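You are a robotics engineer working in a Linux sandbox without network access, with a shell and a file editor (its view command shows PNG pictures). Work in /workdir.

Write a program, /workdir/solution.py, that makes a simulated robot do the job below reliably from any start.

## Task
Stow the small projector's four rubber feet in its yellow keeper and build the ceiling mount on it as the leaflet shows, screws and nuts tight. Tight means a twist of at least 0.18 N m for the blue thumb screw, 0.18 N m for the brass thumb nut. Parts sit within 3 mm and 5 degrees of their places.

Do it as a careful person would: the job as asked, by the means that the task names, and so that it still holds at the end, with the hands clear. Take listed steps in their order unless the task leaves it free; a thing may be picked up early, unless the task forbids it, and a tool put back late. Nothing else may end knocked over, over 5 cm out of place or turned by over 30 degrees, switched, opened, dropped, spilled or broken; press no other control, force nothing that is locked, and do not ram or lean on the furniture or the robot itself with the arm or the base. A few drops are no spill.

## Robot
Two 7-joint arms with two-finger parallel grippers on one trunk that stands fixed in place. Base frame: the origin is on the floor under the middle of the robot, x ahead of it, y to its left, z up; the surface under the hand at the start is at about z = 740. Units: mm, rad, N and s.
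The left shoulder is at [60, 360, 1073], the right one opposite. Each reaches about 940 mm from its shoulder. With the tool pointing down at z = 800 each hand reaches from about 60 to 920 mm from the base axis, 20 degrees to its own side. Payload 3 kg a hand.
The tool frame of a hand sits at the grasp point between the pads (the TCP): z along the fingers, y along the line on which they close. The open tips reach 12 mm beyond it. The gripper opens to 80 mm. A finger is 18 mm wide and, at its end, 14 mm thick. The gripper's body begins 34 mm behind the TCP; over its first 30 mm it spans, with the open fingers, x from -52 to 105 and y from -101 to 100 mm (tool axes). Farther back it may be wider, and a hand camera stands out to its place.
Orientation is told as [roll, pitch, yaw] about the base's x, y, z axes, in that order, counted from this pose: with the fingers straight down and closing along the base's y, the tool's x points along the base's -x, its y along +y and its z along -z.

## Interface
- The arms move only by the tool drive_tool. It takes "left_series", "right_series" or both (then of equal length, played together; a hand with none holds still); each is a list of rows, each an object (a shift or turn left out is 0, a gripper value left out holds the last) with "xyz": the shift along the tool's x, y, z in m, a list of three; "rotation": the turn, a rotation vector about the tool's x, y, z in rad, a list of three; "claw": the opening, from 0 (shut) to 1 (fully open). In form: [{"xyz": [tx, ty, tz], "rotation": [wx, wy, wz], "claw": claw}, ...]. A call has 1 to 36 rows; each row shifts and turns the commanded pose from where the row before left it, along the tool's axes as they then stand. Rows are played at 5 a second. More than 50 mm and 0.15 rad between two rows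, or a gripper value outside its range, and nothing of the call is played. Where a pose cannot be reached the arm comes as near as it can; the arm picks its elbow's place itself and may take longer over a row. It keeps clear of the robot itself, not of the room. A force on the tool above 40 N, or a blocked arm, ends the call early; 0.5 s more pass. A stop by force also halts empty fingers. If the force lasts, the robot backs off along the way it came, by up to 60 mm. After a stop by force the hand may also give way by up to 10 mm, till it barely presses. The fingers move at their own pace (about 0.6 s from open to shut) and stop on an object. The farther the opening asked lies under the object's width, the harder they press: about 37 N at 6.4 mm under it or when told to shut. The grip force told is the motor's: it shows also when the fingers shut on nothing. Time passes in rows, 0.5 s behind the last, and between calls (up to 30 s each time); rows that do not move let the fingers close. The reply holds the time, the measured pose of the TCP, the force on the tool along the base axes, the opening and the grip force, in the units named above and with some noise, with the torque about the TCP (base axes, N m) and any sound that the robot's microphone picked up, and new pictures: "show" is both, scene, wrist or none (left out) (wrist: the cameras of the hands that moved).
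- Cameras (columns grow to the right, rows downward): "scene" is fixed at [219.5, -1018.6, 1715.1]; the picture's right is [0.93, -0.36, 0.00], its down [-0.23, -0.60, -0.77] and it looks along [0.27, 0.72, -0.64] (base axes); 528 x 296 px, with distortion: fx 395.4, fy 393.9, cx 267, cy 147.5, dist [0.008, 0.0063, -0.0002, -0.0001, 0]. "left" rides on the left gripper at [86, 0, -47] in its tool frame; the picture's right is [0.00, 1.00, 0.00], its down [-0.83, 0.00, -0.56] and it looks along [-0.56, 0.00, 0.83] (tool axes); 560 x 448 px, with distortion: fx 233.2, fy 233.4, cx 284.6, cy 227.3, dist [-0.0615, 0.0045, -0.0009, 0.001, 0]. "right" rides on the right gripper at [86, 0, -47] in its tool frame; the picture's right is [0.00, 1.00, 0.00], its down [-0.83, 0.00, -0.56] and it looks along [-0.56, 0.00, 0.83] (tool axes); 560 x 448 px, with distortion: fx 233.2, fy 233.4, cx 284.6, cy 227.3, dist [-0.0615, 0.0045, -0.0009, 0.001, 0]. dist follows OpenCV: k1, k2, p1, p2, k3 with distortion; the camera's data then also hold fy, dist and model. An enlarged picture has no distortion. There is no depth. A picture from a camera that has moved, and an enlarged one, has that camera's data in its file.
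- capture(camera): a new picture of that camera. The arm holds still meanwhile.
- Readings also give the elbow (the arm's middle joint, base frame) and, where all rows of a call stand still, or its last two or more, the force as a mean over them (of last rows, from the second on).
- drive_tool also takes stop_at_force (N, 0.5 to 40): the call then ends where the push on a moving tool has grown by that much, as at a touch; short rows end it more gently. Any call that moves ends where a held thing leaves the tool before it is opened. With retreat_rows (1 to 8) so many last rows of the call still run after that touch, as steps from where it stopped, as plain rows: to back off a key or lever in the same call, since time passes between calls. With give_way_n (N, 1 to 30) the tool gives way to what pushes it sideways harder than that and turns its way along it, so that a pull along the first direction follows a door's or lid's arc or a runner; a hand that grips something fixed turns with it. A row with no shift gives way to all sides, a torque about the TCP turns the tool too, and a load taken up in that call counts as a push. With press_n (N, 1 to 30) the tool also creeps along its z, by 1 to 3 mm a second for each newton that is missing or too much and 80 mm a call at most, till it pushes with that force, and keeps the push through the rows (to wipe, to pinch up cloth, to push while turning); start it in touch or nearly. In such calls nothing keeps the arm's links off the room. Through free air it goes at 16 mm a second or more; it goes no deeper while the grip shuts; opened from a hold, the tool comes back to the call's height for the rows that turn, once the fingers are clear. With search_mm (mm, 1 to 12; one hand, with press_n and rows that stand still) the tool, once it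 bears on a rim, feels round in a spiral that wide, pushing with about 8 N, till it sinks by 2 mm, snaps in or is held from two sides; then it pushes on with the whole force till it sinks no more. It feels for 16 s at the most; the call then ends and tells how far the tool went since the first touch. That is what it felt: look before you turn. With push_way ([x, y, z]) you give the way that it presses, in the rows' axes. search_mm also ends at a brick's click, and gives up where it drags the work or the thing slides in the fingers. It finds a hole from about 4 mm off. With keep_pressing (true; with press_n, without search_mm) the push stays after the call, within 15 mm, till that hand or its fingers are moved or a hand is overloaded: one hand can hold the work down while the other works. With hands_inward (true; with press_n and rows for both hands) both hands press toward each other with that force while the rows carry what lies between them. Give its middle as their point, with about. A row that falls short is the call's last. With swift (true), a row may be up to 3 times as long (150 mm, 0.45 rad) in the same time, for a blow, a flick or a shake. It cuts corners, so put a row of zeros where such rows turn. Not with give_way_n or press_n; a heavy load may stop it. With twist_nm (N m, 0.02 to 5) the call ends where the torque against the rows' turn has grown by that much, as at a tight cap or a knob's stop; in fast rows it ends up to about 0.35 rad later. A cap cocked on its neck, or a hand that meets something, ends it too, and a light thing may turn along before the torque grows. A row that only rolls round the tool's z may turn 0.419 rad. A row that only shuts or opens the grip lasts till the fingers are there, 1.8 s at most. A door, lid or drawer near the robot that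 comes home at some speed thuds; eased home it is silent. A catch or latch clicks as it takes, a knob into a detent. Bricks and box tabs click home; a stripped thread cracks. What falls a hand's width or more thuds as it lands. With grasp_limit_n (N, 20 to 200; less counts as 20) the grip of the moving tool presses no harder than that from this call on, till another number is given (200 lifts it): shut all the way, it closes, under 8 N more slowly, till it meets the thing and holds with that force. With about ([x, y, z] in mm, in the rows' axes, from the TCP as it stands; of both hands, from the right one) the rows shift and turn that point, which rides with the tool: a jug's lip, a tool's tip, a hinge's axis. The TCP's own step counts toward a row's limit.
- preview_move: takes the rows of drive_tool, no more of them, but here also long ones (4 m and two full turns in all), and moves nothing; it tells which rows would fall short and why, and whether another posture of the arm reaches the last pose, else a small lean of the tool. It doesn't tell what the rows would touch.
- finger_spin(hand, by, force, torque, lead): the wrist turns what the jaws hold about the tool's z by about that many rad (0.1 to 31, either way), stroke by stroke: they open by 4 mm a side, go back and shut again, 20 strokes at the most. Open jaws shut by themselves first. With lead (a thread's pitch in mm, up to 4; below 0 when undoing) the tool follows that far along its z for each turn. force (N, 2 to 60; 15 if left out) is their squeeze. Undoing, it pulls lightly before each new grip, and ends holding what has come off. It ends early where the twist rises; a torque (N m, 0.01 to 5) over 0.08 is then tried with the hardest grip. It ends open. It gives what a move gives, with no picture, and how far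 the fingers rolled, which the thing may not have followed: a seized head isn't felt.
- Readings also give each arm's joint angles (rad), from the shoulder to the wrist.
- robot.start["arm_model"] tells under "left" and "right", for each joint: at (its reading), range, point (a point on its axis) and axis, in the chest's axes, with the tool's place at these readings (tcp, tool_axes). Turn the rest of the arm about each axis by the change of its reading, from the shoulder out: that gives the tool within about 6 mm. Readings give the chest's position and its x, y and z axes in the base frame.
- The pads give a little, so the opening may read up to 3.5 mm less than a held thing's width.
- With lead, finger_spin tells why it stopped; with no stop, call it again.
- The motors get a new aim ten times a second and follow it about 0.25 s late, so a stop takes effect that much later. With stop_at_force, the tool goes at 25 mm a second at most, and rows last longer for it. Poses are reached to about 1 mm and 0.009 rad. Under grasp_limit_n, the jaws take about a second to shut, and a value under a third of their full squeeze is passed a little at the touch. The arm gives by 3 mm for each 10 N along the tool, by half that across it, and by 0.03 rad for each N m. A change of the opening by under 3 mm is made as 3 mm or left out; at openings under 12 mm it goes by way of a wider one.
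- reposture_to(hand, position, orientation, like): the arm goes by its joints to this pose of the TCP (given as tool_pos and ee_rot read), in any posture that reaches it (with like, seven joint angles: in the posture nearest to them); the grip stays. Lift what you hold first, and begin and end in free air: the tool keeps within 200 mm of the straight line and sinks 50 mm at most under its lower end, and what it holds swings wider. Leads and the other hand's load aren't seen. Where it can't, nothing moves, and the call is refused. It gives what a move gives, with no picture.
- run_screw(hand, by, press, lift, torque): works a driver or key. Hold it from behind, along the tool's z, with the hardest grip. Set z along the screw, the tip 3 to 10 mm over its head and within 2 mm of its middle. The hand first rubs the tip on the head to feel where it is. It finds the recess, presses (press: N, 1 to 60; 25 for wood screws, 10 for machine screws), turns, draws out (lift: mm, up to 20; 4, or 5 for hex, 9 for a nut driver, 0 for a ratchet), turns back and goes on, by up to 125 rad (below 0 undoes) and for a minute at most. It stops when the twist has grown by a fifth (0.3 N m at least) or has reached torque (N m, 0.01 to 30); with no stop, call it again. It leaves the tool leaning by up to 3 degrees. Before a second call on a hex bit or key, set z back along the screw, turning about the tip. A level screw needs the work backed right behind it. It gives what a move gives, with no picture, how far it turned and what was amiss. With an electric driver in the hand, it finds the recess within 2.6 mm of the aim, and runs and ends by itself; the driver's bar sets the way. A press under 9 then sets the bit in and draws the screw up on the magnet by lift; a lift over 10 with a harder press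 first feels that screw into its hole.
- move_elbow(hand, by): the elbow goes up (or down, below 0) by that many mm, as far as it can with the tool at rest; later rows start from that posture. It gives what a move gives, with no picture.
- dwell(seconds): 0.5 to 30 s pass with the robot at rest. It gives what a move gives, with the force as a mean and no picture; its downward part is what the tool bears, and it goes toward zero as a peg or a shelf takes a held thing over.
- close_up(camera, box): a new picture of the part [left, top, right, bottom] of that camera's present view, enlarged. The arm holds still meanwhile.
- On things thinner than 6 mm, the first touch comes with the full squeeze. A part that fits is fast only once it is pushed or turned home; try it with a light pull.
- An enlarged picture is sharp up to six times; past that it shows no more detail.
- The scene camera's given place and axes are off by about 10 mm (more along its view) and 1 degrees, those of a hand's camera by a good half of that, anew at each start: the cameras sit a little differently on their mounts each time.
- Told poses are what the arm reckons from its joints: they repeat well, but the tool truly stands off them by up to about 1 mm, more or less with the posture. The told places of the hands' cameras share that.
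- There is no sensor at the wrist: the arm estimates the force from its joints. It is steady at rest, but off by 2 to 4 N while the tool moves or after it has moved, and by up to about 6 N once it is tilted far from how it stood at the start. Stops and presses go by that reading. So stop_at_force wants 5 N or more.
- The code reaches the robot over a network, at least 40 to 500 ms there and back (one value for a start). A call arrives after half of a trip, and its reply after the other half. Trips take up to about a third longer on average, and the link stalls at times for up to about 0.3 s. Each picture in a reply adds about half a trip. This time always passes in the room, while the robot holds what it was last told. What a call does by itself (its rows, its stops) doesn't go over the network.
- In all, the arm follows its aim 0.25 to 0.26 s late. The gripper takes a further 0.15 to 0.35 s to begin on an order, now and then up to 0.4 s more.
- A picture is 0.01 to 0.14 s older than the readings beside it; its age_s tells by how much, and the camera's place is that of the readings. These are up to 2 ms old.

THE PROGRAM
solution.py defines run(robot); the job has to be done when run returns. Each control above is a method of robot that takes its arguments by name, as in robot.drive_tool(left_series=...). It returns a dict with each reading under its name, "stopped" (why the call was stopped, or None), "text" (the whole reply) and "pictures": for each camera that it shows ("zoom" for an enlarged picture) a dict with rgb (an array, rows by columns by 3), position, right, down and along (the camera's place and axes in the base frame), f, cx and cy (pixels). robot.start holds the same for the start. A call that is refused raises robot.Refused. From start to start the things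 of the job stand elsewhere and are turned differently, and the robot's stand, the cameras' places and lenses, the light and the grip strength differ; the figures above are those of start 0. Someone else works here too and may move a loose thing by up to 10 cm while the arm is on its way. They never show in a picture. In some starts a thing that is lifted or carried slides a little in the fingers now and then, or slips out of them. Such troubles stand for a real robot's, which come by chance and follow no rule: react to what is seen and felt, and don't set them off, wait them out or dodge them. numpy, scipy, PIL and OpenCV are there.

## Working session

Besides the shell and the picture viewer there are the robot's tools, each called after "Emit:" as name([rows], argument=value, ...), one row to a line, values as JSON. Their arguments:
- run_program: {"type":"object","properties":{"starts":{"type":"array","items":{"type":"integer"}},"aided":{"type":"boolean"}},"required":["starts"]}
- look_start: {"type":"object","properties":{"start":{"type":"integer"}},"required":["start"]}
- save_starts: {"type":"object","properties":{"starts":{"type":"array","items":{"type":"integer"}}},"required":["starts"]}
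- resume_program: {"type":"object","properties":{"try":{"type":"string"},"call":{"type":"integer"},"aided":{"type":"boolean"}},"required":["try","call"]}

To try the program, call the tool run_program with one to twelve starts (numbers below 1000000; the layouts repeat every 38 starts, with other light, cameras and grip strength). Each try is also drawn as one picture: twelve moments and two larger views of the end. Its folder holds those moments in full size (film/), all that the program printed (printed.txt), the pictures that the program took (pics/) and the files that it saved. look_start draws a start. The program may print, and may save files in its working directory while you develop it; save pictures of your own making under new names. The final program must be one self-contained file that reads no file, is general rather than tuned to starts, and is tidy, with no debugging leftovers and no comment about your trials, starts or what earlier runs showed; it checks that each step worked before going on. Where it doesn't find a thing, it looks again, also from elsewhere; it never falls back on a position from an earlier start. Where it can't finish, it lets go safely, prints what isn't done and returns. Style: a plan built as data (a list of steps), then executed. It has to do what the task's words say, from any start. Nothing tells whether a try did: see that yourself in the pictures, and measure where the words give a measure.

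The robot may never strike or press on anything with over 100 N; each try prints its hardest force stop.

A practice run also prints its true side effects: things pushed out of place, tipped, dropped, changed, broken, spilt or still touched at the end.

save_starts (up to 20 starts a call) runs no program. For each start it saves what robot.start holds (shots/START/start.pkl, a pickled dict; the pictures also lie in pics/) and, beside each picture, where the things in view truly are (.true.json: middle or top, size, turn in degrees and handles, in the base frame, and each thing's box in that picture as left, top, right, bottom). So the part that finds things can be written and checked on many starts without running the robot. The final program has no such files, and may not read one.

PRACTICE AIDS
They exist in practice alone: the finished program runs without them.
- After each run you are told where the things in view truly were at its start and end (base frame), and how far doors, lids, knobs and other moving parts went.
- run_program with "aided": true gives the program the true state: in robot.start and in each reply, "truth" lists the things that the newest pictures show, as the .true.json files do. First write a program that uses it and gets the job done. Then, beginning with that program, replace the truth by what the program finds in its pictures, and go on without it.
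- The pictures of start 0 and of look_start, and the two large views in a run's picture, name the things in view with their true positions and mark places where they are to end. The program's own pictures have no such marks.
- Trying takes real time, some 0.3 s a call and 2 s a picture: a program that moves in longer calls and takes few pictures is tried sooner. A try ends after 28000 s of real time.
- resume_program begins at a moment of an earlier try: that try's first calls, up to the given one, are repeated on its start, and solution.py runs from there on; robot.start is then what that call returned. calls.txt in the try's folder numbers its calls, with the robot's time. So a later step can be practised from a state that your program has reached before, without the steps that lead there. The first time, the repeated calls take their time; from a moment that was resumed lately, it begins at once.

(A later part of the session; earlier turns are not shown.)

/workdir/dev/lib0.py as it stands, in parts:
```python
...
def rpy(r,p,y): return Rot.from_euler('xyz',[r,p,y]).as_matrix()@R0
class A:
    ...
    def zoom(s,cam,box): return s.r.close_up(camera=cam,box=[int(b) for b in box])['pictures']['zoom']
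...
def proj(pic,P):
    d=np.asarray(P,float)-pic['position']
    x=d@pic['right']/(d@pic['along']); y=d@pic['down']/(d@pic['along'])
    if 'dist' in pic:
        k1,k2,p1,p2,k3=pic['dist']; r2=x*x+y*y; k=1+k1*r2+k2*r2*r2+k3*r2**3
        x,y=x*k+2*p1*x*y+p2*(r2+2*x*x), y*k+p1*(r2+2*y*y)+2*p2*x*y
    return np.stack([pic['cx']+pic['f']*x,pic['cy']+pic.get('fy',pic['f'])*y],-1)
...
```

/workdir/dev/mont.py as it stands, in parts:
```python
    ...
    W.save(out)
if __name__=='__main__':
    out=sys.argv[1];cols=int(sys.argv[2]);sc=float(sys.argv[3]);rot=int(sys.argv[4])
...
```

Emit:
run_program(starts=[0,1,2,3,4,5,6,7,8,9,10,11])

```text
start 0: the program ran to its end; ended at 14 s after 22 calls; force stops 0; side effects: none; picture: runs/006_start0/film.png
truly, at the start (base frame, mm): small projector middle [672.0, 15.0, 787.0], turned -179.0 degrees; rubber foot middle [772.0, 78.0, 838.0], turned -179.0 degrees; rubber foot middle [773.0, -66.0, 838.0], turned -179.0 degrees; rubber foot middle [572.0, 75.0, 838.0], turned -179.0 degrees; rubber foot middle [573.0, -69.0, 838.0], turned -179.0 degrees; white spacer middle [596.0, -440.0, 749.0], turned -167.0 degrees; white spacer middle [614.0, -403.0, 749.0], turned -74.0 degrees; white spacer middle [580.0, -154.0, 749.0], turned 43.0 degrees; white spacer middle [472.0, 47.0, 749.0], turned 77.0 degrees; mount arm middle [633.0, 389.0, 752.0], turned 80.0 degrees; mount arm middle [621.0, 211.0, 758.0], turned -83.0 degrees; mount disc middle [770.0, -322.0, 764.0], turned 5.0 degrees; drop post middle [795.0, 316.0, 784.0], turned -68.0 degrees; red locking pin middle [551.0, -337.0, 764.0], turned -90.0 degrees; blue thumb screw middle [478.0, -122.0, 753.0], turned -24.0 degrees; blue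 thumb screw middle [457.0, -68.0, 753.0], turned 94.0 degrees
truly, at the end (base frame, mm): small projector middle [672.0, 15.0, 787.0], turned -179.0 degrees; rubber foot middle [772.0, 78.0, 838.0], turned -179.0 degrees; rubber foot middle [773.0, -66.0, 838.0], turned -179.0 degrees; rubber foot middle [572.0, 75.0, 838.0], turned -179.0 degrees; rubber foot middle [573.0, -69.0, 838.0], turned -179.0 degrees; white spacer middle [596.0, -440.0, 749.0], turned -167.0 degrees; white spacer middle [614.0, -403.0, 749.0], turned -74.0 degrees; white spacer middle [580.0, -154.0, 749.0], turned 43.0 degrees; white spacer middle [472.0, 47.0, 749.0], turned 77.0 degrees; mount arm middle [633.0, 389.0, 752.0], turned 80.0 degrees; mount arm middle [621.0, 211.0, 758.0], turned -83.0 degrees; mount disc middle [770.0, -322.0, 764.0], turned 5.0 degrees; drop post middle [795.0, 316.0, 784.0], turned -68.0 degrees; red locking pin middle [551.0, -337.0, 764.0], turned -90.0 degrees; blue thumb screw middle [478.0, -122.0, 753.0], turned -24.0 degrees; blue thumb screw middle [457.0, -68.0, 753.0], turned 94.0 degrees
vm /workdir/runs/006_start0 2 8512 13

start 1: the program ran to its end; ended at 8 s after 22 calls; force stops 0; side effects: none; picture: runs/006_start1/film.png
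truly, at the start (base frame, mm): small projector middle [627.0, 5.0, 787.0], turned -90.0 degrees; rubber foot middle [565.0, 104.0, 838.0], turned -90.0 degrees; rubber foot middle [709.0, 105.0, 838.0], turned -90.0 degrees; rubber foot middle [566.0, -96.0, 838.0], turned -90.0 degrees; rubber foot middle [710.0, -95.0, 838.0], turned -90.0 degrees; white spacer middle [770.0, -119.0, 749.0], turned -173.0 degrees; white spacer middle [558.0, -157.0, 749.0], turned 108.0 degrees; white spacer middle [476.0, -206.0, 749.0], turned -3.0 degrees; white spacer middle [561.0, -405.0, 749.0], turned -168.0 degrees; mount arm middle [661.0, 327.0, 762.0], turned 103.0 degrees; mount arm middle [624.0, 222.0, 764.0], turned -74.0 degrees; mount disc middle [904.0, -364.0, 764.0], turned 151.0 degrees; drop post middle [861.0, 305.0, 784.0], turned 146.0 degrees; red locking pin middle [601.0, -337.0, 764.0], turned -90.0 degrees; blue thumb screw middle [735.0, -426.0, 753.0], turned -21.0 degrees; blue thumb screw middle [510.0, -367.0, 753.0], turned 147.0 degrees
truly, at the end (base frame, mm): small projector middle [627.0, 5.0, 787.0], turned -90.0 degrees; rubber foot middle [565.0, 104.0, 838.0], turned -90.0 degrees; rubber foot middle [709.0, 105.0, 838.0], turned -90.0 degrees; rubber foot middle [566.0, -96.0, 838.0], turned -90.0 degrees; rubber foot middle [710.0, -95.0, 838.0], turned -90.0 degrees; white spacer middle [770.0, -119.0, 749.0], turned -173.0 degrees; white spacer middle [558.0, -157.0, 749.0], turned 108.0 degrees; white spacer middle [476.0, -206.0, 749.0], turned -3.0 degrees; white spacer middle [561.0, -405.0, 749.0], turned -168.0 degrees; mount arm middle [661.0, 327.0, 762.0], turned 103.0 degrees; mount arm middle [624.0, 222.0, 764.0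], turned -74.0 degrees; mount disc middle [904.0, -364.0, 764.0], turned 151.0 degrees; drop post middle [861.0, 305.0, 784.0], turned 146.0 degrees; red locking pin middle [601.0, -337.0, 764.0], turned -90.0 degrees; blue thumb screw middle [735.0, -426.0, 753.0], turned -21.0 degrees; blue thumb screw middle [510.0, -367.0, 753.0], turned 147.0 degrees
vm /workdir/runs/006_start1 2 8523 11

start 2: the program ran to its end; ended at 8 s after 22 calls; force stops 0; side effects: none; picture: runs/006_start2/film.png
truly, at the start (base frame, mm): small projector middle [668.0, 21.0, 787.0], turned -94.0 degrees; rubber foot middle [614.0, 125.0, 838.0], turned -94.0 degrees; rubber foot middle [758.0, 114.0, 838.0], turned -94.0 degrees; rubber foot middle [600.0, -75.0, 838.0], turned -94.0 degrees; rubber foot middle [744.0, -85.0, 838.0], turned -94.0 degrees; white spacer middle [441.0, -194.0, 749.0], turned -45.0 degrees; white spacer middle [591.0, -364.0, 749.0], turned 92.0 degrees; white spacer middle [506.0, 104.0, 749.0], turned -54.0 degrees; white spacer middle [724.0, -348.0, 749.0], turned 104.0 degrees; mount arm middle [550.0, 343.0, 754.0], turned -59.0 degrees; mount arm middle [577.0, 237.0, 764.0], turned -79.0 degrees; mount disc middle [777.0, -229.0, 764.0], turned -89.0 degrees; drop post middle [896.0, 359.0, 784.0], turned -69.0 degrees; red locking pin middle [551.0, -287.0, 764.0], turned -90.0 degrees; blue thumb screw middle [493.0, -139.0, 753.0], turned 71.0 degrees; blue thumb screw middle [456.0, -40.0, 753.0], turned -130.0 degrees
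truly, at the end (base frame, mm): small projector middle [668.0, 21.0, 787.0], turned -94.0 degrees; rubber foot middle [614.0, 125.0, 838.0], turned -94.0 degrees; rubber foot middle [758.0, 114.0, 838.0], turned -94.0 degrees; rubber foot middle [600.0, -75.0, 838.0], turned -94.0 degrees; rubber foot middle [744.0, -85.0, 838.0], turned -94.0 degrees; white spacer middle [441.0, -194.0, 749.0], turned -45.0 degrees; white spacer middle [591.0, -364.0, 749.0], turned 92.0 degrees; white spacer middle [506.0, 104.0, 749.0], turned -54.0 degrees; white spacer middle [724.0, -348.0, 749.0], turned 104.0 degrees; mount arm middle [550.0, 343.0, 754.0], turned -59.0 degrees; mount arm middle [577.0, 237.0, 764.0], turned -79.0 degrees; mount disc middle [777.0, -229.0, 764.0], turned -89.0 degrees; drop post middle [896.0, 359.0, 784.0], turned -69.0 degrees; red locking pin middle [551.0, -287.0, 764.0], turned -90.0 degrees; blue thumb screw middle [493.0, -139.0, 753.0], turned 71.0 degrees; blue thumb screw middle [456.0, -40.0, 753.0], turned -130.0 degrees
vm /workdir/runs/006_start2 2 8532 10

start 3: the program ran to its end; ended at 9 s after 22 calls; force stops 0; side effects: none; picture: runs/006_start3/film.png
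truly, at the start (base frame, mm): small projector middle [603.0, 91.0, 787.0], turned -94.0 degrees; rubber foot middle [549.0, 195.0, 838.0], turned -94.0 degrees; rubber foot middle [693.0, 185.0, 838.0], turned -94.0 degrees; rubber foot middle [535.0, -4.0, 838.0], turned -94.0 degrees; rubber foot middle [678.0, -15.0, 838.0], turned -94.0 degrees; white spacer middle [804.0, -55.0, 749.0], turned 74.0 degrees; white spacer middle [784.0, 87.0, 749.0], turned -13.0 degrees; white spacer middle [497.0, -326.0, 749.0], turned 82.0 degrees; white spacer middle [336.0, -178.0, 749.0], turned -87.0 degrees; mount arm middle [643.0, 454.0, 754.0], turned 62.0 degrees; mount arm middle [606.0, 322.0, 764.0], turned -94.0 degrees; mount disc middle [770.0, -170.0, 764.0], turned -90.0 degrees; drop post middle [845.0, 375.0, 784.0], turned 178.0 degrees; red locking pin middle [551.0, -237.0, 764.0], turned -90.0 degrees; blue thumb screw middle [523.0, -339.0, 753.0], turned 52.0 degrees; blue thumb screw middle [793.0, 36.0, 753.0], turned 84.0 degrees
truly, at the end (base frame, mm): small projector middle [603.0, 91.0, 787.0], turned -94.0 degrees; rubber foot middle [549.0, 195.0, 838.0], turned -94.0 degrees; rubber foot middle [693.0, 185.0, 838.0], turned -94.0 degrees; rubber foot middle [535.0, -4.0, 838.0], turned -94.0 degrees; rubber foot middle [678.0, -15.0, 838.0], turned -94.0 degrees; white spacer middle [804.0, -55.0, 749.0], turned 74.0 degrees; white spacer middle [784.0, 87.0, 749.0], turned -13.0 degrees; white spacer middle [497.0, -326.0, 749.0], turned 82.0 degrees; white spacer middle [336.0, -178.0, 749.0], turned -87.0 degrees; mount arm middle [643.0, 454.0, 754.0], turned 62.0 degrees; mount arm middle [606.0, 322.0, 764.0], turned -94.0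 degrees; mount disc middle [770.0, -170.0, 764.0], turned -90.0 degrees; drop post middle [845.0, 375.0, 784.0], turned 178.0 degrees; red locking pin middle [551.0, -237.0, 764.0], turned -90.0 degrees; blue thumb screw middle [523.0, -339.0, 753.0], turned 52.0 degrees; blue thumb screw middle [793.0, 36.0, 753.0], turned 84.0 degrees
vm /workdir/runs/006_start3 2 8532 10

start 4: the program ran to its end; ended at 11 s after 22 calls; force stops 0; side effects: none; picture: runs/006_start4/film.png
truly, at the start (base frame, mm): small projector middle [655.0, 113.0, 787.0], turned -178.0 degrees; rubber foot middle [753.0, 177.0, 838.0], turned -178.0 degrees; rubber foot middle [758.0, 33.0, 838.0], turned -178.0 degrees; rubber foot middle [553.0, 171.0, 838.0], turned -178.0 degrees; rubber foot middle [558.0, 27.0, 838.0], turned -178.0 degrees; white spacer middle [479.0, -303.0, 749.0], turned -162.0 degrees; white spacer middle [726.0, -134.0, 749.0], turned 156.0 degrees; white spacer middle [536.0, -173.0, 757.0], turned 31.0 degrees; white spacer middle [395.0, 5.0, 749.0], turned 86.0 degrees; mount arm middle [560.0, 390.0, 764.0], turned 119.0 degrees; mount arm middle [595.0, 327.0, 764.0], turned -61.0 degrees; mount disc middle [872.0, -248.0, 764.0], turned 75.0 degrees; drop post middle [794.0, 465.0, 784.0], turned 26.0 degrees; red locking pin middle [547.0, -206.0, 764.0], turned -95.0 degrees; blue thumb screw middle [634.0, -337.0, 753.0], turned -33.0 degrees; blue thumb screw middle [474.0, -13.0, 753.0], turned -54.0 degrees
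truly, at the end (base frame, mm): small projector middle [655.0, 113.0, 787.0], turned -178.0 degrees; rubber foot middle [753.0, 177.0, 838.0], turned -178.0 degrees; rubber foot middle [758.0, 33.0, 838.0], turned -178.0 degrees; white spacer middle [479.0, -303.0, 749.0], turned -162.0 degrees; white spacer middle [726.0, -134.0, 749.0], turned 156.0 degrees; white spacer middle [536.0, -173.0, 757.0], turned 31.0 degrees; white spacer middle [395.0, 5.0, 749.0], turned 86.0 degrees; mount arm middle [560.0, 390.0, 764.0], turned 119.0 degrees; mount arm middle [595.0, 327.0, 764.0], turned -61.0 degrees; mount disc middle [872.0, -248.0, 764.0], turned 75.0 degrees; drop post middle [794.0, 465.0, 784.0], turned 26.0 degrees; red locking pin middle [547.0, -206.0, 764.0], turned -95.0 degrees; blue thumb screw middle [634.0, -337.0, 753.0], turned -33.0 degrees; blue thumb screw middle [474.0, -13.0, 753.0], turned -54.0 degrees; blue thumb screw middle [450.0, 47.0, 753.0], turned -178.0 degrees; blue thumb screw middle [790.0, -112.0, 753.0], turned -62.0 degrees
vm /workdir/runs/006_start4 2 8532 12

start 5: the program ran to its end; ended at 8 s after 22 calls; force stops 0; side effects: none; picture: runs/006_start5/film.png
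truly, at the start (base frame, mm): small projector middle [672.0, 145.0, 787.0], turned 2.0 degrees; rubber foot middle [575.0, 81.0, 838.0], turned 2.0 degrees; rubber foot middle [569.0, 225.0, 838.0], turned 2.0 degrees; rubber foot middle [774.0, 88.0, 838.0], turned 2.0 degrees; rubber foot middle [769.0, 232.0, 838.0], turned 2.0 degrees; white spacer middle [464.0, 148.0, 749.0], turned 35.0 degrees; white spacer middle [788.0, -54.0, 749.0], turned 14.0 degrees; white spacer middle [522.0, -24.0, 749.0], turned 71.0 degrees; white spacer middle [535.0, -250.0, 749.0], turned -3.0 degrees; mount arm middle [653.0, 491.0, 757.0], turned 23.0 degrees; mount arm middle [608.0, 345.0, 764.0], turned -90.0 degrees; mount disc middle [838.0, -214.0, 764.0], turned -60.0 degrees; drop post middle [843.0, 395.0, 792.0], turned -92.0 degrees; red locking pin middle [601.0, -187.0, 764.0], turned -90.0 degrees; blue thumb screw middle [851.0, 213.0, 753.0], turned -162.0 degrees; blue thumb screw middle [857.0, 23.0, 753.0], turned -140.0 degrees
truly, at the end (base frame, mm): small projector middle [672.0, 145.0, 787.0], turned 2.0 degrees; rubber foot middle [575.0, 81.0, 838.0], turned 2.0 degrees; rubber foot middle [569.0, 225.0, 838.0], turned 2.0 degrees; rubber foot middle [774.0, 88.0, 838.0], turned 2.0 degrees; rubber foot middle [769.0, 232.0, 838.0], turned 2.0 degrees; white spacer middle [464.0, 148.0, 749.0], turned 35.0 degrees; white spacer middle [788.0, -54.0, 749.0], turned 14.0 degrees; white spacer middle [522.0, -24.0, 749.0], turned 71.0 degrees; white spacer middle [535.0, -250.0, 749.0], turned -3.0 degrees; mount arm middle [653.0, 491.0, 757.0], turned 23.0 degrees; mount arm middle [608.0, 345.0, 764.0], turned -90.0 degrees; mount disc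 middle [838.0, -214.0, 764.0], turned -60.0 degrees; drop post middle [843.0, 395.0, 792.0], turned -92.0 degrees; red locking pin middle [601.0, -187.0, 764.0], turned -90.0 degrees; blue thumb screw middle [851.0, 213.0, 753.0], turned -162.0 degrees; blue thumb screw middle [857.0, 23.0, 753.0], turned -140.0 degrees
vm /workdir/runs/006_start5 2 8523 11

start 6: the program ran to its end; ended at 9 s after 22 calls; force stops 0; side effects: none; picture: runs/006_start6/film.png
truly, at the start (base frame, mm): small projector middle [633.0, 39.0, 787.0], turned -89.0 degrees; rubber foot middle [570.0, 139.0, 838.0], turned -89.0 degrees; rubber foot middle [714.0, 140.0, 838.0], turned -89.0 degrees; rubber foot middle [573.0, -61.0, 838.0], turned -89.0 degrees; rubber foot middle [717.0, -60.0, 838.0], turned -89.0 degrees; white spacer middle [815.0, 43.0, 749.0], turned 131.0 degrees; white spacer middle [361.0, -173.0, 749.0], turned -102.0 degrees; white spacer middle [644.0, -396.0, 749.0], turned 130.0 degrees; white spacer middle [821.0, -88.0, 749.0], turned -54.0 degrees; mount arm middle [546.0, 333.0, 761.0], turned 101.0 degrees; mount arm middle [600.0, 248.0, 764.0], turned -88.0 degrees; mount disc middle [770.0, -220.0, 764.0], turned -90.0 degrees; drop post middle [886.0, 228.0, 784.0], turned -63.0 degrees; red locking pin middle [551.0, -287.0, 764.0], turned -90.0 degrees; blue thumb screw middle [802.0, -39.0, 753.0], turned -27.0 degrees; blue thumb screw middle [706.0, -263.0, 752.0], turned -171.0 degrees
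truly, at the end (base frame, mm): small projector middle [633.0, 39.0, 787.0], turned -89.0 degrees; rubber foot middle [570.0, 139.0, 838.0], turned -89.0 degrees; rubber foot middle [714.0, 140.0, 838.0], turned -89.0 degrees; rubber foot middle [573.0, -61.0, 838.0], turned -89.0 degrees; rubber foot middle [717.0, -60.0, 838.0], turned -89.0 degrees; white spacer middle [815.0, 43.0, 749.0], turned 131.0 degrees; white spacer middle [361.0, -173.0, 749.0], turned -102.0 degrees; white spacer middle [644.0, -396.0, 749.0], turned 130.0 degrees; white spacer middle [821.0, -88.0, 749.0], turned -54.0 degrees; mount arm middle [546.0, 333.0, 761.0], turned 101.0 degrees; mount arm middle [600.0, 248.0, 764.0], turned -88.0 degrees; mount disc middle [770.0, -220.0, 764.0], turned -90.0 degrees; drop post middle [886.0, 228.0, 784.0], turned -63.0 degrees; red locking pin middle [551.0, -287.0, 764.0], turned -90.0 degrees; blue thumb screw middle [802.0, -39.0, 753.0], turned -27.0 degrees; blue thumb screw middle [706.0, -263.0, 752.0], turned -171.0 degrees
vm /workdir/runs/006_start6 2 8512 11

start 7: the program ran to its end; ended at 10 s after 22 calls; force stops 0; side effects: none; picture: runs/006_start7/film.png
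truly, at the start (base frame, mm): small projector middle [709.0, -22.0, 787.0], turned -88.0 degrees; rubber foot middle [644.0, 76.0, 838.0], turned -88.0 degrees; rubber foot middle [788.0, 81.0, 838.0], turned -88.0 degrees; rubber foot middle [652.0, -124.0, 838.0], turned -88.0 degrees; rubber foot middle [796.0, -118.0, 838.0], turned -88.0 degrees; white spacer middle [700.0, -282.0, 757.0], turned -164.0 degrees; white spacer middle [882.0, -124.0, 749.0], turned 100.0 degrees; white spacer middle [878.0, -72.0, 749.0], turned -50.0 degrees; white spacer middle [537.0, -86.0, 749.0], turned -147.0 degrees; mount arm middle [681.0, 354.0, 754.0], turned 52.0 degrees; mount arm middle [540.0, 194.0, 756.0], turned -82.0 degrees; mount disc middle [818.0, -292.0, 764.0], turned -90.0 degrees; drop post middle [814.0, 325.0, 784.0], turned 78.0 degrees; red locking pin middle [601.0, -337.0, 764.0], turned -90.0 degrees; blue thumb screw middle [719.0, -196.0, 761.0], turned -12.0 degrees; blue thumb screw middle [537.0, -141.0, 753.0], turned -147.0 degrees
truly, at the end (base frame, mm): small projector middle [709.0, -22.0, 787.0], turned -88.0 degrees; rubber foot middle [644.0, 76.0, 838.0], turned -88.0 degrees; rubber foot middle [788.0, 81.0, 838.0], turned -88.0 degrees; rubber foot middle [652.0, -124.0, 838.0], turned -88.0 degrees; rubber foot middle [796.0, -118.0, 838.0], turned -88.0 degrees; white spacer middle [700.0, -282.0, 757.0], turned -164.0 degrees; white spacer middle [882.0, -124.0, 749.0], turned 100.0 degrees; white spacer middle [878.0, -72.0, 749.0], turned -50.0 degrees; white spacer middle [537.0, -86.0, 749.0], turned -147.0 degrees; mount arm middle [681.0, 354.0, 754.0], turned 52.0 degrees; mount arm middle [540.0, 194.0, 756.0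], turned -82.0 degrees; mount disc middle [818.0, -292.0, 764.0], turned -90.0 degrees; drop post middle [814.0, 325.0, 784.0], turned 78.0 degrees; red locking pin middle [601.0, -337.0, 764.0], turned -90.0 degrees; blue thumb screw middle [719.0, -196.0, 761.0], turned -12.0 degrees; blue thumb screw middle [537.0, -141.0, 753.0], turned -147.0 degrees
vm /workdir/runs/006_start7 2 8512 11

start 8: the program ran to its end; ended at 13 s after 22 calls; force stops 0; side effects: none; picture: runs/006_start8/film.png
truly, at the start (base frame, mm): small projector middle [639.0, 80.0, 787.0], turned -90.0 degrees; rubber foot middle [578.0, 180.0, 838.0], turned -90.0 degrees; rubber foot middle [722.0, 180.0, 838.0], turned -90.0 degrees; rubber foot middle [578.0, -20.0, 838.0], turned -90.0 degrees; rubber foot middle [722.0, -20.0, 838.0], turned -90.0 degrees; white spacer middle [828.0, 107.0, 749.0], turned -47.0 degrees; white spacer middle [380.0, -158.0, 749.0], turned 52.0 degrees; white spacer middle [408.0, -213.0, 749.0], turned 175.0 degrees; white spacer middle [808.0, -313.0, 749.0], turned 117.0 degrees; mount arm middle [522.0, 379.0, 757.0], turned -137.0 degrees; mount arm middle [415.0, 56.0, 752.0], turned -173.0 degrees; mount disc middle [768.0, -210.0, 764.0], turned -89.0 degrees; drop post middle [775.0, 346.0, 784.0], turned 73.0 degrees; red locking pin middle [551.0, -237.0, 764.0], turned -90.0 degrees; blue thumb screw middle [545.0, -96.0, 761.0], turned 167.0 degrees; blue thumb screw middle [456.0, -271.0, 753.0], turned -151.0 degrees
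truly, at the end (base frame, mm): small projector middle [639.0, 80.0, 787.0], turned -90.0 degrees; rubber foot middle [578.0, 180.0, 838.0], turned -90.0 degrees; rubber foot middle [722.0, 180.0, 838.0], turned -90.0 degrees; rubber foot middle [578.0, -20.0, 838.0], turned -90.0 degrees; rubber foot middle [722.0, -20.0, 838.0], turned -90.0 degrees; white spacer middle [828.0, 107.0, 749.0], turned -47.0 degrees; white spacer middle [380.0, -158.0, 749.0], turned 52.0 degrees; white spacer middle [408.0, -213.0, 749.0], turned 175.0 degrees; white spacer middle [808.0, -313.0, 749.0], turned 117.0 degrees; mount arm middle [522.0, 379.0, 757.0], turned -137.0 degrees; mount arm middle [415.0, 56.0, 752.0], turned -173.0 degrees; mount disc middle [768.0, -210.0, 764.0], turned -89.0 degrees; drop post middle [775.0, 346.0, 784.0], turned 73.0 degrees; red locking pin middle [551.0, -237.0, 764.0], turned -90.0 degrees; blue thumb screw middle [545.0, -96.0, 761.0], turned 167.0 degrees; blue thumb screw middle [456.0, -271.0, 753.0], turned -151.0 degrees
vm /workdir/runs/006_start8 2 8523 13

start 9: the program ran to its end; ended at 8 s after 22 calls; force stops 0; side effects: none; picture: runs/006_start9/film.png
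truly, at the start (base frame, mm): small projector middle [669.0, 89.0, 787.0], turned -86.0 degrees; rubber foot middle [601.0, 185.0, 838.0], turned -86.0 degrees; rubber foot middle [745.0, 195.0, 838.0], turned -86.0 degrees; rubber foot middle [615.0, -15.0, 838.0], turned -86.0 degrees; rubber foot middle [759.0, -4.0, 838.0], turned -86.0 degrees; white spacer middle [737.0, -323.0, 749.0], turned -165.0 degrees; white spacer middle [601.0, -313.0, 749.0], turned -102.0 degrees; white spacer middle [434.0, -234.0, 749.0], turned 134.0 degrees; white spacer middle [457.0, 82.0, 749.0], turned -172.0 degrees; mount arm middle [444.0, 420.0, 753.0], turned 101.0 degrees; mount arm middle [547.0, 303.0, 764.0], turned -75.0 degrees; mount disc middle [774.0, -171.0, 764.0], turned -91.0 degrees; drop post middle [894.0, 383.0, 784.0], turned 33.0 degrees; red locking pin middle [551.0, -237.0, 764.0], turned -90.0 degrees; blue thumb screw middle [496.0, -39.0, 753.0], turned -47.0 degrees; blue thumb screw middle [540.0, -149.0, 757.0], turned 30.0 degrees
truly, at the end (base frame, mm): small projector middle [669.0, 89.0, 787.0], turned -86.0 degrees; rubber foot middle [601.0, 185.0, 838.0], turned -86.0 degrees; rubber foot middle [745.0, 195.0, 838.0], turned -86.0 degrees; rubber foot middle [615.0, -15.0, 838.0], turned -86.0 degrees; rubber foot middle [759.0, -4.0, 838.0], turned -86.0 degrees; white spacer middle [737.0, -323.0, 749.0], turned -165.0 degrees; white spacer middle [601.0, -313.0, 749.0], turned -102.0 degrees; white spacer middle [434.0, -234.0, 749.0], turned 134.0 degrees; white spacer middle [457.0, 82.0, 749.0], turned -172.0 degrees; mount arm middle [444.0, 420.0, 753.0], turned 101.0 degrees; mount arm middle [547.0, 303.0, 764.0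], turned -75.0 degrees; mount disc middle [774.0, -171.0, 764.0], turned -91.0 degrees; drop post middle [894.0, 383.0, 784.0], turned 33.0 degrees; red locking pin middle [551.0, -237.0, 764.0], turned -90.0 degrees; blue thumb screw middle [496.0, -39.0, 753.0], turned -47.0 degrees; blue thumb screw middle [540.0, -149.0, 757.0], turned 30.0 degrees
vm /workdir/runs/006_start9 2 8512 10

start 10: the program ran to its end; ended at 11 s after 22 calls; force stops 0; side effects: none; picture: runs/006_start10/film.png
truly, at the start (base frame, mm): small projector middle [545.0, 29.0, 787.0], turned -2.0 degrees; rubber foot middle [443.0, -29.0, 838.0], turned -2.0 degrees; rubber foot middle [448.0, 115.0, 838.0], turned -2.0 degrees; rubber foot middle [643.0, -35.0, 838.0], turned -2.0 degrees; rubber foot middle [648.0, 109.0, 838.0], turned -2.0 degrees; white spacer middle [734.0, 0.0, 749.0], turned 48.0 degrees; white spacer middle [452.0, -205.0, 749.0], turned -32.0 degrees; white spacer middle [770.0, 79.0, 749.0], turned -130.0 degrees; white spacer middle [629.0, -327.0, 757.0], turned -49.0 degrees; mount arm middle [542.0, 384.0, 760.0], turned 103.0 degrees; mount arm middle [555.0, 266.0, 764.0], turned -101.0 degrees; mount disc middle [820.0, -301.0, 764.0], turned 86.0 degrees; drop post middle [825.0, 350.0, 784.0], turned 18.0 degrees; red locking pin middle [551.0, -287.0, 764.0], turned -90.0 degrees; blue thumb screw middle [744.0, -113.0, 753.0], turned -101.0 degrees; blue thumb screw middle [514.0, -227.0, 761.0], turned 178.0 degrees
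truly, at the end (base frame, mm): small projector middle [545.0, 29.0, 787.0], turned -2.0 degrees; rubber foot middle [443.0, -29.0, 838.0], turned -2.0 degrees; rubber foot middle [448.0, 115.0, 838.0], turned -2.0 degrees; rubber foot middle [643.0, -35.0, 838.0], turned -2.0 degrees; rubber foot middle [648.0, 109.0, 838.0], turned -2.0 degrees; white spacer middle [734.0, 0.0, 749.0], turned 48.0 degrees; white spacer middle [452.0, -205.0, 749.0], turned -32.0 degrees; white spacer middle [770.0, 79.0, 749.0], turned -130.0 degrees; white spacer middle [629.0, -327.0, 757.0], turned -49.0 degrees; mount arm middle [542.0, 384.0, 760.0], turned 103.0 degrees; mount arm middle [555.0, 266.0, 764.0], turned -101.0 degrees; mount disc middle [820.0, -301.0, 764.0], turned 86.0 degrees; drop post middle [825.0, 350.0, 784.0], turned 18.0 degrees; red locking pin middle [551.0, -287.0, 764.0], turned -90.0 degrees; blue thumb screw middle [744.0, -113.0, 753.0], turned -101.0 degrees; blue thumb screw middle [514.0, -227.0, 761.0], turned 178.0 degrees
vm /workdir/runs/006_start10 2 8522 14

start 11: the program ran to its end; ended at 17 s after 22 calls; force stops 0; side effects: none; picture: runs/006_start11/film.png
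truly, at the start (base frame, mm): small projector middle [726.0, 89.0, 787.0], turned -16.0 degrees; rubber foot middle [613.0, 58.0, 838.0], turned -16.0 degrees; rubber foot middle [652.0, 196.0, 838.0], turned -16.0 degrees; rubber foot middle [805.0, 3.0, 838.0], turned -16.0 degrees; rubber foot middle [845.0, 141.0, 838.0], turned -16.0 degrees; white spacer middle [573.0, -154.0, 757.0], turned 48.0 degrees; white spacer middle [843.0, -274.0, 749.0], turned -17.0 degrees; white spacer middle [442.0, -158.0, 749.0], turned -79.0 degrees; white spacer middle [771.0, -328.0, 749.0], turned 87.0 degrees; mount arm middle [601.0, 433.0, 753.0], turned -61.0 degrees; mount arm middle [649.0, 298.0, 764.0], turned -94.0 degrees; mount disc middle [820.0, -170.0, 764.0], turned -90.0 degrees; drop post middle [827.0, 403.0, 760.0], turned -179.0 degrees; red locking pin middle [601.0, -237.0, 764.0], turned -90.0 degrees; blue thumb screw middle [517.0, -18.0, 753.0], turned -167.0 degrees; blue thumb screw middle [677.0, -330.0, 753.0], turned 64.0 degrees
truly, at the end (base frame, mm): small projector middle [726.0, 89.0, 787.0], turned -16.0 degrees; rubber foot middle [613.0, 58.0, 838.0], turned -16.0 degrees; rubber foot middle [652.0, 196.0, 838.0], turned -16.0 degrees; rubber foot middle [805.0, 3.0, 838.0], turned -16.0 degrees; rubber foot middle [845.0, 141.0, 838.0], turned -16.0 degrees; white spacer middle [573.0, -154.0, 757.0], turned 48.0 degrees; white spacer middle [843.0, -274.0, 749.0], turned -17.0 degrees; white spacer middle [442.0, -158.0, 749.0], turned -79.0 degrees; white spacer middle [771.0, -328.0, 749.0], turned 87.0 degrees; mount arm middle [601.0, 433.0, 753.0], turned -61.0 degrees; mount arm middle [649.0, 298.0, 764.0], turned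 -94.0 degrees; mount disc middle [820.0, -170.0, 764.0], turned -90.0 degrees; drop post middle [827.0, 403.0, 760.0], turned -179.0 degrees; red locking pin middle [601.0, -237.0, 764.0], turned -90.0 degrees; blue thumb screw middle [517.0, -18.0, 753.0], turned -167.0 degrees; blue thumb screw middle [677.0, -330.0, 753.0], turned 64.0 degrees
vm /workdir/runs/006_start11 2 8531 13
```

```bash
cd /workdir; ls runs/; ls runs/006*; df -h . | tail -1; du -sh runs
```

```text
003_start0
004_start0
005_start0
006_start0
006_start1
006_start10
006_start11
006_start2
006_start3
006_start4
006_start5
006_start6
006_start7
006_start8
006_start9
runs/006_start0:
calls.txt
film
film.png
pics
printed.txt
solution.py
survey.pkl

runs/006_start1:
calls.txt
film
film.png
pics
printed.txt
solution.py
survey.pkl

runs/006_start10:
calls.txt
film
film.png
pics
printed.txt
solution.py
survey.pkl

runs/006_start11:
calls.txt
film
film.png
pics
printed.txt
solution.py
survey.pkl

runs/006_start2:
calls.txt
film
film.png
pics
printed.txt
solution.py
survey.pkl

runs/006_start3:
calls.txt
film
film.png
pics
printed.txt
solution.py
survey.pkl

runs/006_start4:
calls.txt
film
film.png
pics
printed.txt
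solution.py
survey.pkl

runs/006_start5:
calls.txt
film
film.png
pics
printed.txt
solution.py
survey.pkl

runs/006_start6:
calls.txt
film
film.png
pics
printed.txt
solution.py
survey.pkl

runs/006_start7:
calls.txt
film
film.png
pics
printed.txt
solution.py
survey.pkl

runs/006_start8:
calls.txt
film
film.png
pics
printed.txt
solution.py
survey.pkl

runs/006_start9:
calls.txt
film
film.png
pics
printed.txt
solution.py
survey.pkl
/dev/vda        252G  1.8G   80G   3% /
337M	runs
```

```bash
cd /workdir
cat > dev/ortho.py <<'E'
import sys,glob; sys.path.insert(0,'/workdir/dev')
from lib0 import *
def ortho(D,res=1.0,z=745):
    xs=np.arange(1020,280,-res); ys=np.arange(640,-560,-res)
    P=np.stack([*np.meshgrid(xs,ys,indexing='ij'),np.full((len(xs),len(ys)),z)],-1)
    out=np.zeros(P.shape[:2]+(3,),np.uint8); best=np.full(P.shape[:2],-1.)
    for tag,h,pose,p in D:
        uv=proj(p,P).astype(np.float32); H,W=p['rgb'].shape[:2]
        d=P-p['position']; n=np.linalg.norm(d,axis=-1)
        v=(d@p['down'])/(d@p['along'])
        ok=(uv[...,0]>0)&(uv[...,0]<W-1)&(uv[...,1]>0)&(uv[...,1]<H-1)&(d@p['along']>0)&(v<0.28)
        sc=np.where(ok,-d[...,2]/n*(1 if 'dist' not in p else 0.3),-1)
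        im=cv2.remap(p['rgb'],uv[...,0],uv[...,1],cv2.INTER_LINEAR)
        m=sc>best; out[m]=im[m]; best[m]=sc[m]
    return out
if __name__=='__main__':
    ims=[]
    for s in sys.argv[2:]:
        D=pickle.load(open(glob.glob(f'/workdir/runs/00[6-9]_start{s}/survey.pkl')[0],'rb'))
        o=ortho(D,1.3); o=(255*(o/255.)**0.8).astype(np.uint8); cv2.putText(o,s,(5,25),0,0.9,(0,255,0),2); ims.append(o)
    while len(ims)%2: ims.append(ims[0]*0)
    cv2.imwrite(sys.argv[1],np.vstack([np.hstack(ims[i:i+2]) for i in range(0,len(ims),2)])[...,::-1])
E
python3 dev/ortho.py m1.png 1 4 5 7 9 11
```

```text
(no output)
```

View /workdir/m1.png

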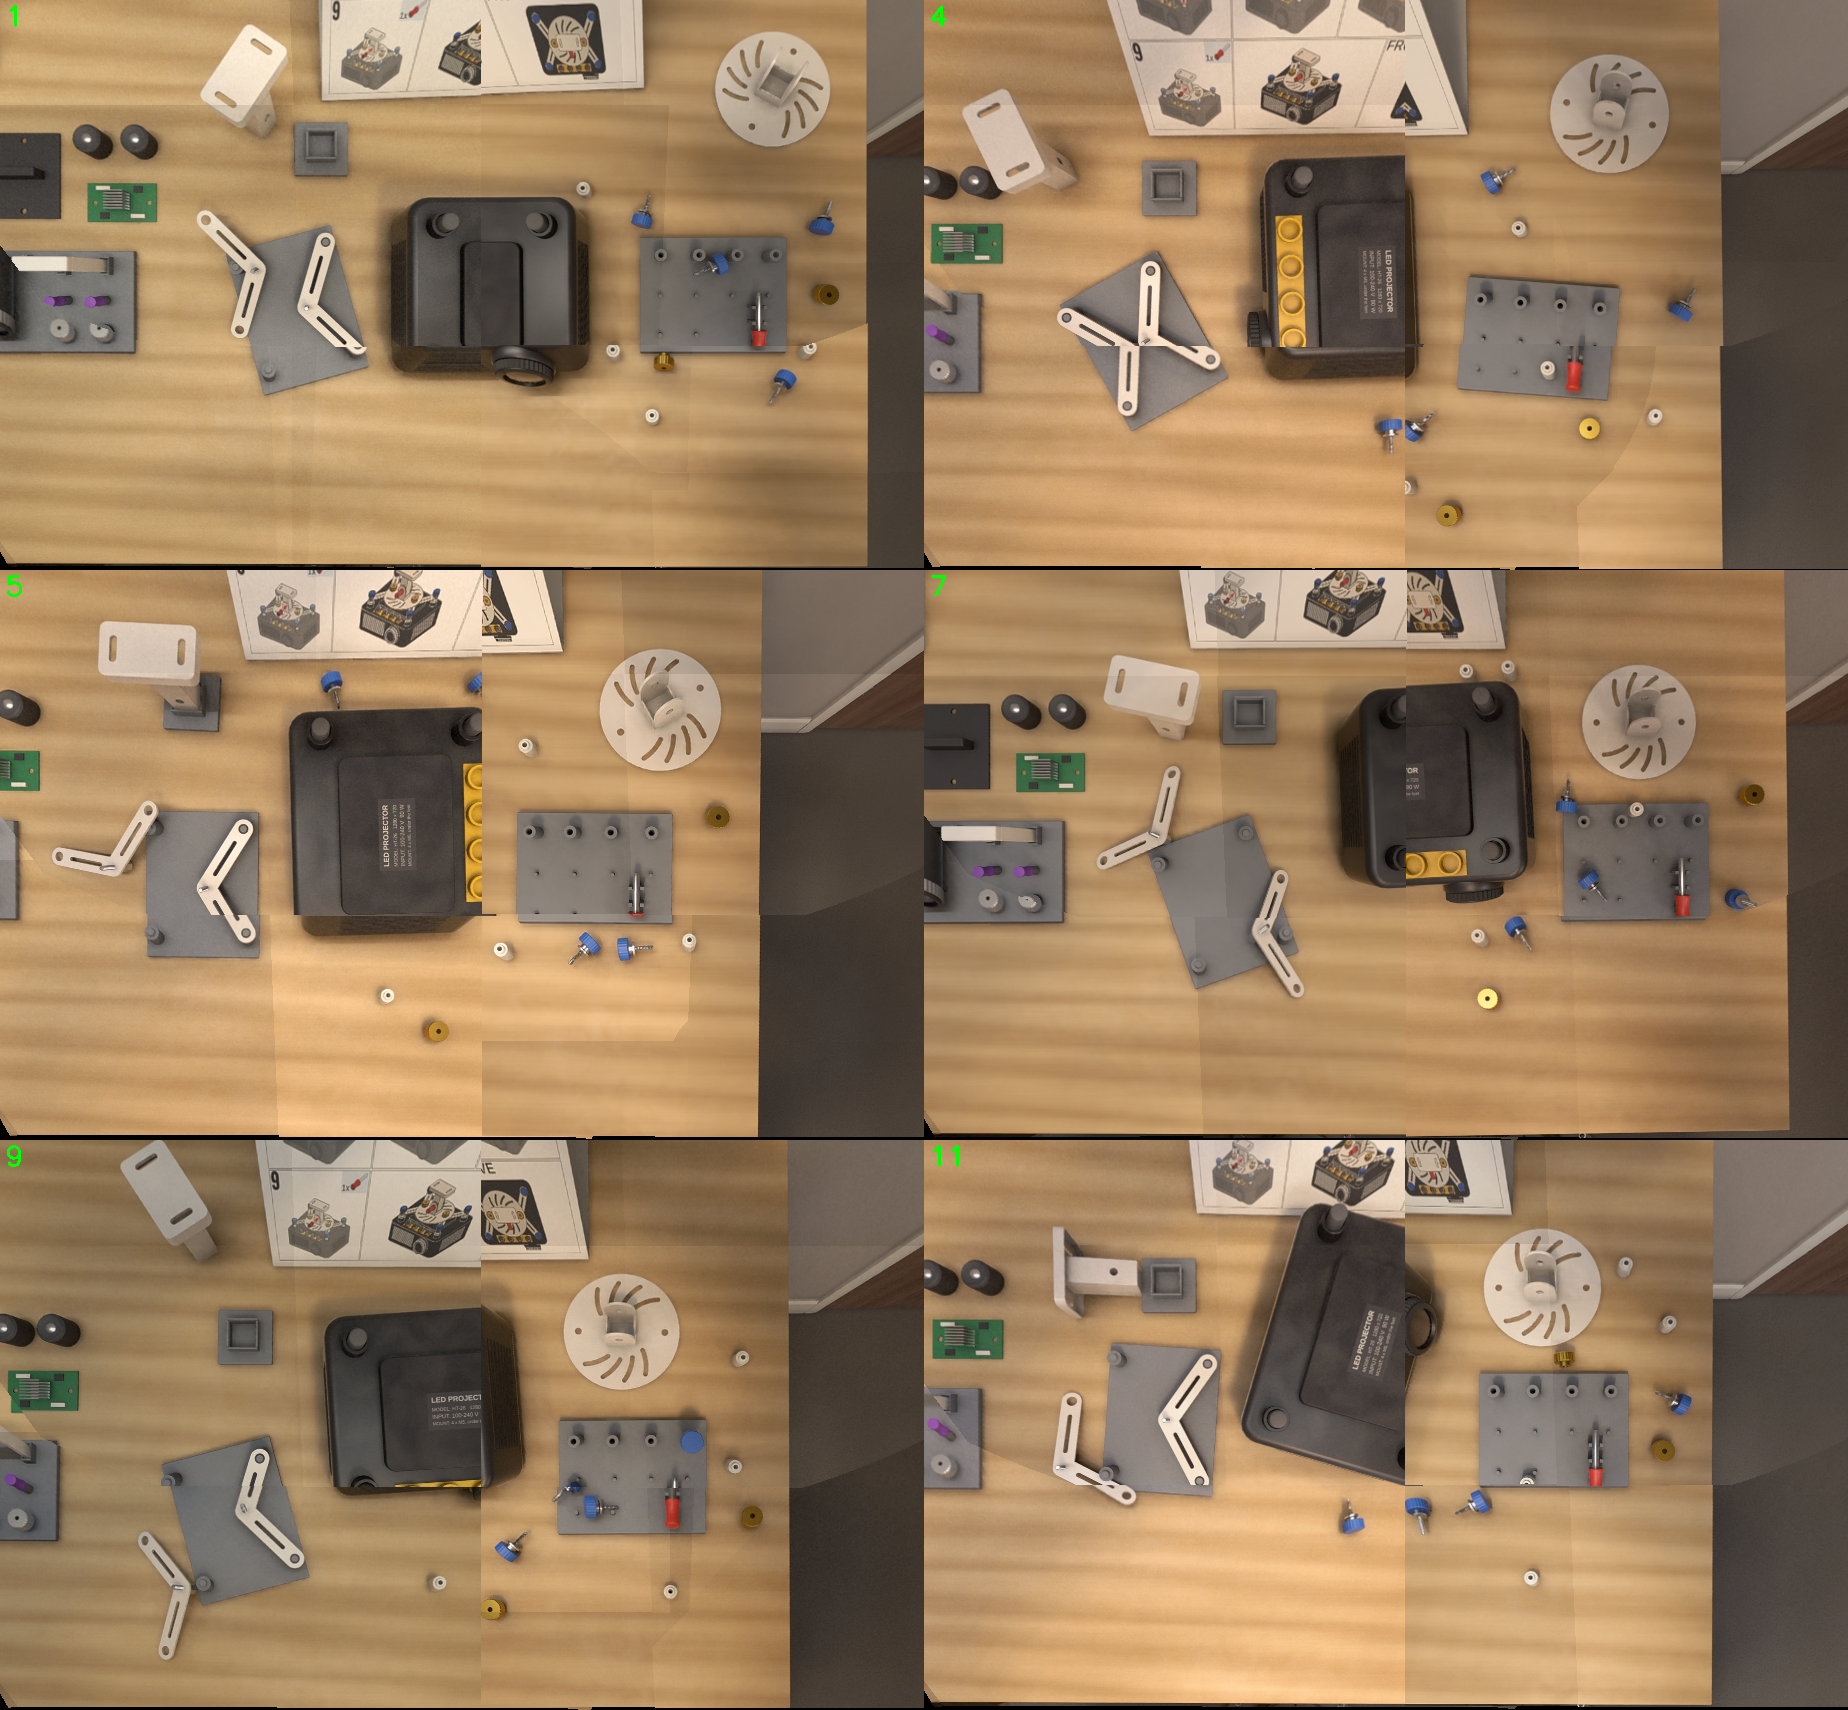

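```bash
cd /workdir
cat > dev/ba0.py <<'E'
import sys,glob,json; sys.path.insert(0,'/workdir/dev')
from lib0 import *
from scipy.optimize import least_squares
def load(f):
    p=json.load(open(f[:-4]+'.json')); p={k:(np.array(v) if isinstance(v,list) else v) for k,v in p.items()}; p['rgb']=cv2.imread(f)[...,::-1].copy(); p['file']=f; return p
def camT(p):
    T=np.eye(4); T[:3,:3]=np.array([p['right'],p['down'],p['along']]).T; u,_,v=np.linalg.svd(T[:3,:3]); T[:3,:3]=u@v; T[:3,3]=p['position']; return T
def se3(x):
    T=np.eye(4); T[:3,:3]=Rot.from_rotvec(x[3:]).as_matrix(); T[:3,3]=x[:3]; return T
if __name__=='__main__':
    fs=sorted(glob.glob('/workdir/runs/005_start0/pics/*zoom.png'))
    V=[(('left' if (n:=int(f.split('/')[-1][:3]))<20 or n>140 else 'right'),load(f)) for f in fs]
    V+=[('right',load(f)) for f in sorted(glob.glob('/workdir/runs/004_start0/pics/*zoom.png'))]
    V+=[(h,p) for t,h,po,p in pickle.load(open('/workdir/runs/006_start0/survey.pkl','rb')) if 'dist' not in p]
    sift=cv2.AffineFeature_create(cv2.SIFT_create(contrastThreshold=0.02),maxTilt=2)
    F=[]
    for h,p in V:
        g=cv2.cvtColor(p['rgb'],cv2.COLOR_RGB2GRAY); g=(255*(g/255.)**0.6).astype(np.uint8)
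        m=np.zeros_like(g); m[:max(0,int(p['cy']+0.27*p['f']))]=255
        k,d=sift.detectAndCompute(g,m)
        F.append((np.array([[(q.pt[0]-p['cx'])/p['f'],(q.pt[1]-p['cy'])/p['f'],1] for q in k]),d))
    M=[]; T=[camT(p) for h,p in V]
    for i in range(len(V)):
        for j in range(i):
            if F[i][1] is None or F[j][1] is None or len(F[j][1])<3 or np.linalg.norm(T[i][:3,3]-T[j][:3,3])<30: continue
            mm=[a for a,b in cv2.BFMatcher().knnMatch(F[i][1],F[j][1],k=2) if a.distance<0.7*b.distance]
            if len(mm)<8: continue
            a=F[i][0][[m.queryIdx for m in mm]]; b=F[j][0][[m.trainIdx for m in mm]]
            n=np.cross(a@T[i][:3,:3].T,b@T[j][:3,:3].T); e=n@(T[i][:3,3]-T[j][:3,3])/np.linalg.norm(n,axis=1)
            ok=abs(e)<15
            if ok.sum()>=8: M.append((i,j,a[ok][:150],b[ok][:150]))
    print(len(M),sum(len(m[2]) for m in M))
    def res(x):
        D={'right':se3(x[:6]),'left':se3(x[6:])}; o=[]
        for i,j,a,b in M:
            A=T[i]@D[V[i][0]];B=T[j]@D[V[j][0]]
            n=np.cross(a@A[:3,:3].T,b@B[:3,:3].T); o.append(n@(A[:3,3]-B[:3,3])/np.linalg.norm(n,axis=1))
        return np.concatenate(o)
    x=np.zeros(12)
    for s in (3,1,0.4): x=least_squares(res,x,loss='cauchy',f_scale=s,x_scale=[1,1,1,.005,.005,.005]*2).x; print(np.round(x,4),np.median(abs(res(x))))
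    pickle.dump(x,open('/workdir/dev/D0.pkl','wb'))
    for s in range(0,38,6):
        d=pickle.load(open(f'/workdir/shots/{s}/start.pkl','rb'))
        for h in('left','right'):
            Tt=np.eye(4);Tt[:3,:3]=rpy(*d[h+'_ee_rot']);Tt[:3,3]=d[h+'_tool_pos']; p=d['pictures'][h]; m=np.linalg.inv(Tt)@camT(p)
            print(s,h,m[:3,3].round(1),m[:3,2].round(3),p['f'],p['cx'],p['cy'],p['rgb'].shape,d[h+'_tool_pos'],d['arm_model'][h]['point'][0],d['chest position'])
E
time python3 dev/ba0.py
```

```text
240 11554
[ 9.6320e-01  1.9155e+00 -8.4355e+00 -5.5000e-03  2.6000e-03 -2.7000e-03
 -2.8100e-02 -6.1122e+00  1.5627e+00 -7.4000e-03  4.2000e-03  5.8000e-03] 0.5804451921574337
[ 1.2021e+00  1.9279e+00 -8.4533e+00 -4.6000e-03  2.6000e-03 -2.9000e-03
 -4.3930e-01 -7.3756e+00  1.5280e+00 -1.0100e-02  5.1000e-03  6.1000e-03] 0.5449089909956428
[ 1.2600e+00  1.8633e+00 -8.3924e+00 -4.4000e-03  2.5000e-03 -3.0000e-03
 -5.0100e-01 -7.7289e+00  1.5348e+00 -1.0700e-02  5.2000e-03  6.1000e-03] 0.544654557262167
0 left [ 85.3   1.2 -48.4] [-0.561  0.     0.828] 233.2 284.6 227.3 (448, 560, 3) [614.9, 298.1, 1097.1] [60.0, 360.0, 0.0] [0.1, 0.1, 1073.0]
0 right [ 85.7   0.7 -47.9] [-0.561  0.001  0.828] 233.2 284.6 227.3 (448, 560, 3) [519.8, -176.3, 1056.9] [60.0, -360.0, 0.0] [0.1, 0.1, 1073.0]
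6 left [ 86.1  -0.9 -48.3] [-0.562 -0.001  0.827] 233.2 284.6 227.3 (448, 560, 3) [566.5, 159.6, 1057.1] [60.0, 360.0, 0.0] [0.1, -0.1, 1072.8]
6 right [ 86.1  -0.7 -48. ] [-0.561 -0.001  0.828] 233.2 284.6 227.3 (448, 560, 3) [527.3, -232.3, 1048.9] [60.0, -360.0, 0.0] [0.1, -0.1, 1072.8]
12 left [ 85.6   0.6 -47.8] [-0.562  0.     0.827] 233.2 284.6 227.3 (448, 560, 3) [674.2, 175.0, 1023.7] [60.0, 360.0, 0.0] [-0.0, 0.1, 1072.9]
12 right [ 86.2   0.5 -47.4] [-0.563 -0.     0.826] 233.2 284.6 227.3 (448, 560, 3) [445.4, -288.1, 1015.3] [60.0, -360.0, 0.0] [-0.0, 0.1, 1072.9]
18 left [ 85.8  -0.4 -48.1] [-0.562 -0.001  0.827] 233.2 284.6 227.3 (448, 560, 3) [532.3, 156.2, 1101.0] [60.0, 360.0, 0.0] [-0.2, 0.2, 1073.0]
18 right [ 85.9  -0.5 -48.1] [-0.562 -0.001  0.827] 233.2 284.6 227.3 (448, 560, 3) [498.4, -298.7, 1115.1] [60.0, -360.0, 0.0] [-0.2, 0.2, 1073.0]
24 left [ 85.8  -0.6 -48.5] [-0.562  0.001  0.827] 233.2 284.6 227.3 (448, 560, 3) [422.1, 350.7, 1029.4] [60.0, 360.0, 0.0] [-0.1, -0.2, 1073.0]
24 right [ 85.7  -0.5 -47.9] [-0.562  0.001  0.827] 233.2 284.6 227.3 (448, 560, 3) [639.3, -109.2, 1066.9] [60.0, -360.0, 0.0] [-0.1, -0.2, 1073.0]
30 left [ 85.   -0.1 -48.3] [-0.562  0.001  0.827] 233.2 284.6 227.3 (448, 560, 3) [606.4, 199.9, 1109.4] [60.0, 360.0, 0.0] [-0.2, 0.0, 1072.8]
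30 right [ 85.2   0.1 -47.9] [-0.562  0.001  0.827] 233.2 284.6 227.3 (448, 560, 3) [615.6, -318.8, 1036.9] [60.0, -360.0, 0.0] [-0.2, 0.0, 1072.8]
36 left [ 85.6   0.7 -48.2] [-0.561 -0.001  0.828] 233.2 284.6 227.3 (448, 560, 3) [550.6, 339.0, 1024.9] [60.0, 360.0, 0.0] [-0.1, -0.2, 1072.9]
36 right [ 86.1   0.6 -47.8] [-0.562 -0.001  0.827] 233.2 284.6 227.3 (448, 560, 3) [626.7, -205.4, 1035.5] [60.0, -360.0, 0.0] [-0.1, -0.2, 1072.9]
real	2m28.400s
user	4m47.468s
sys	0m3.705s
```

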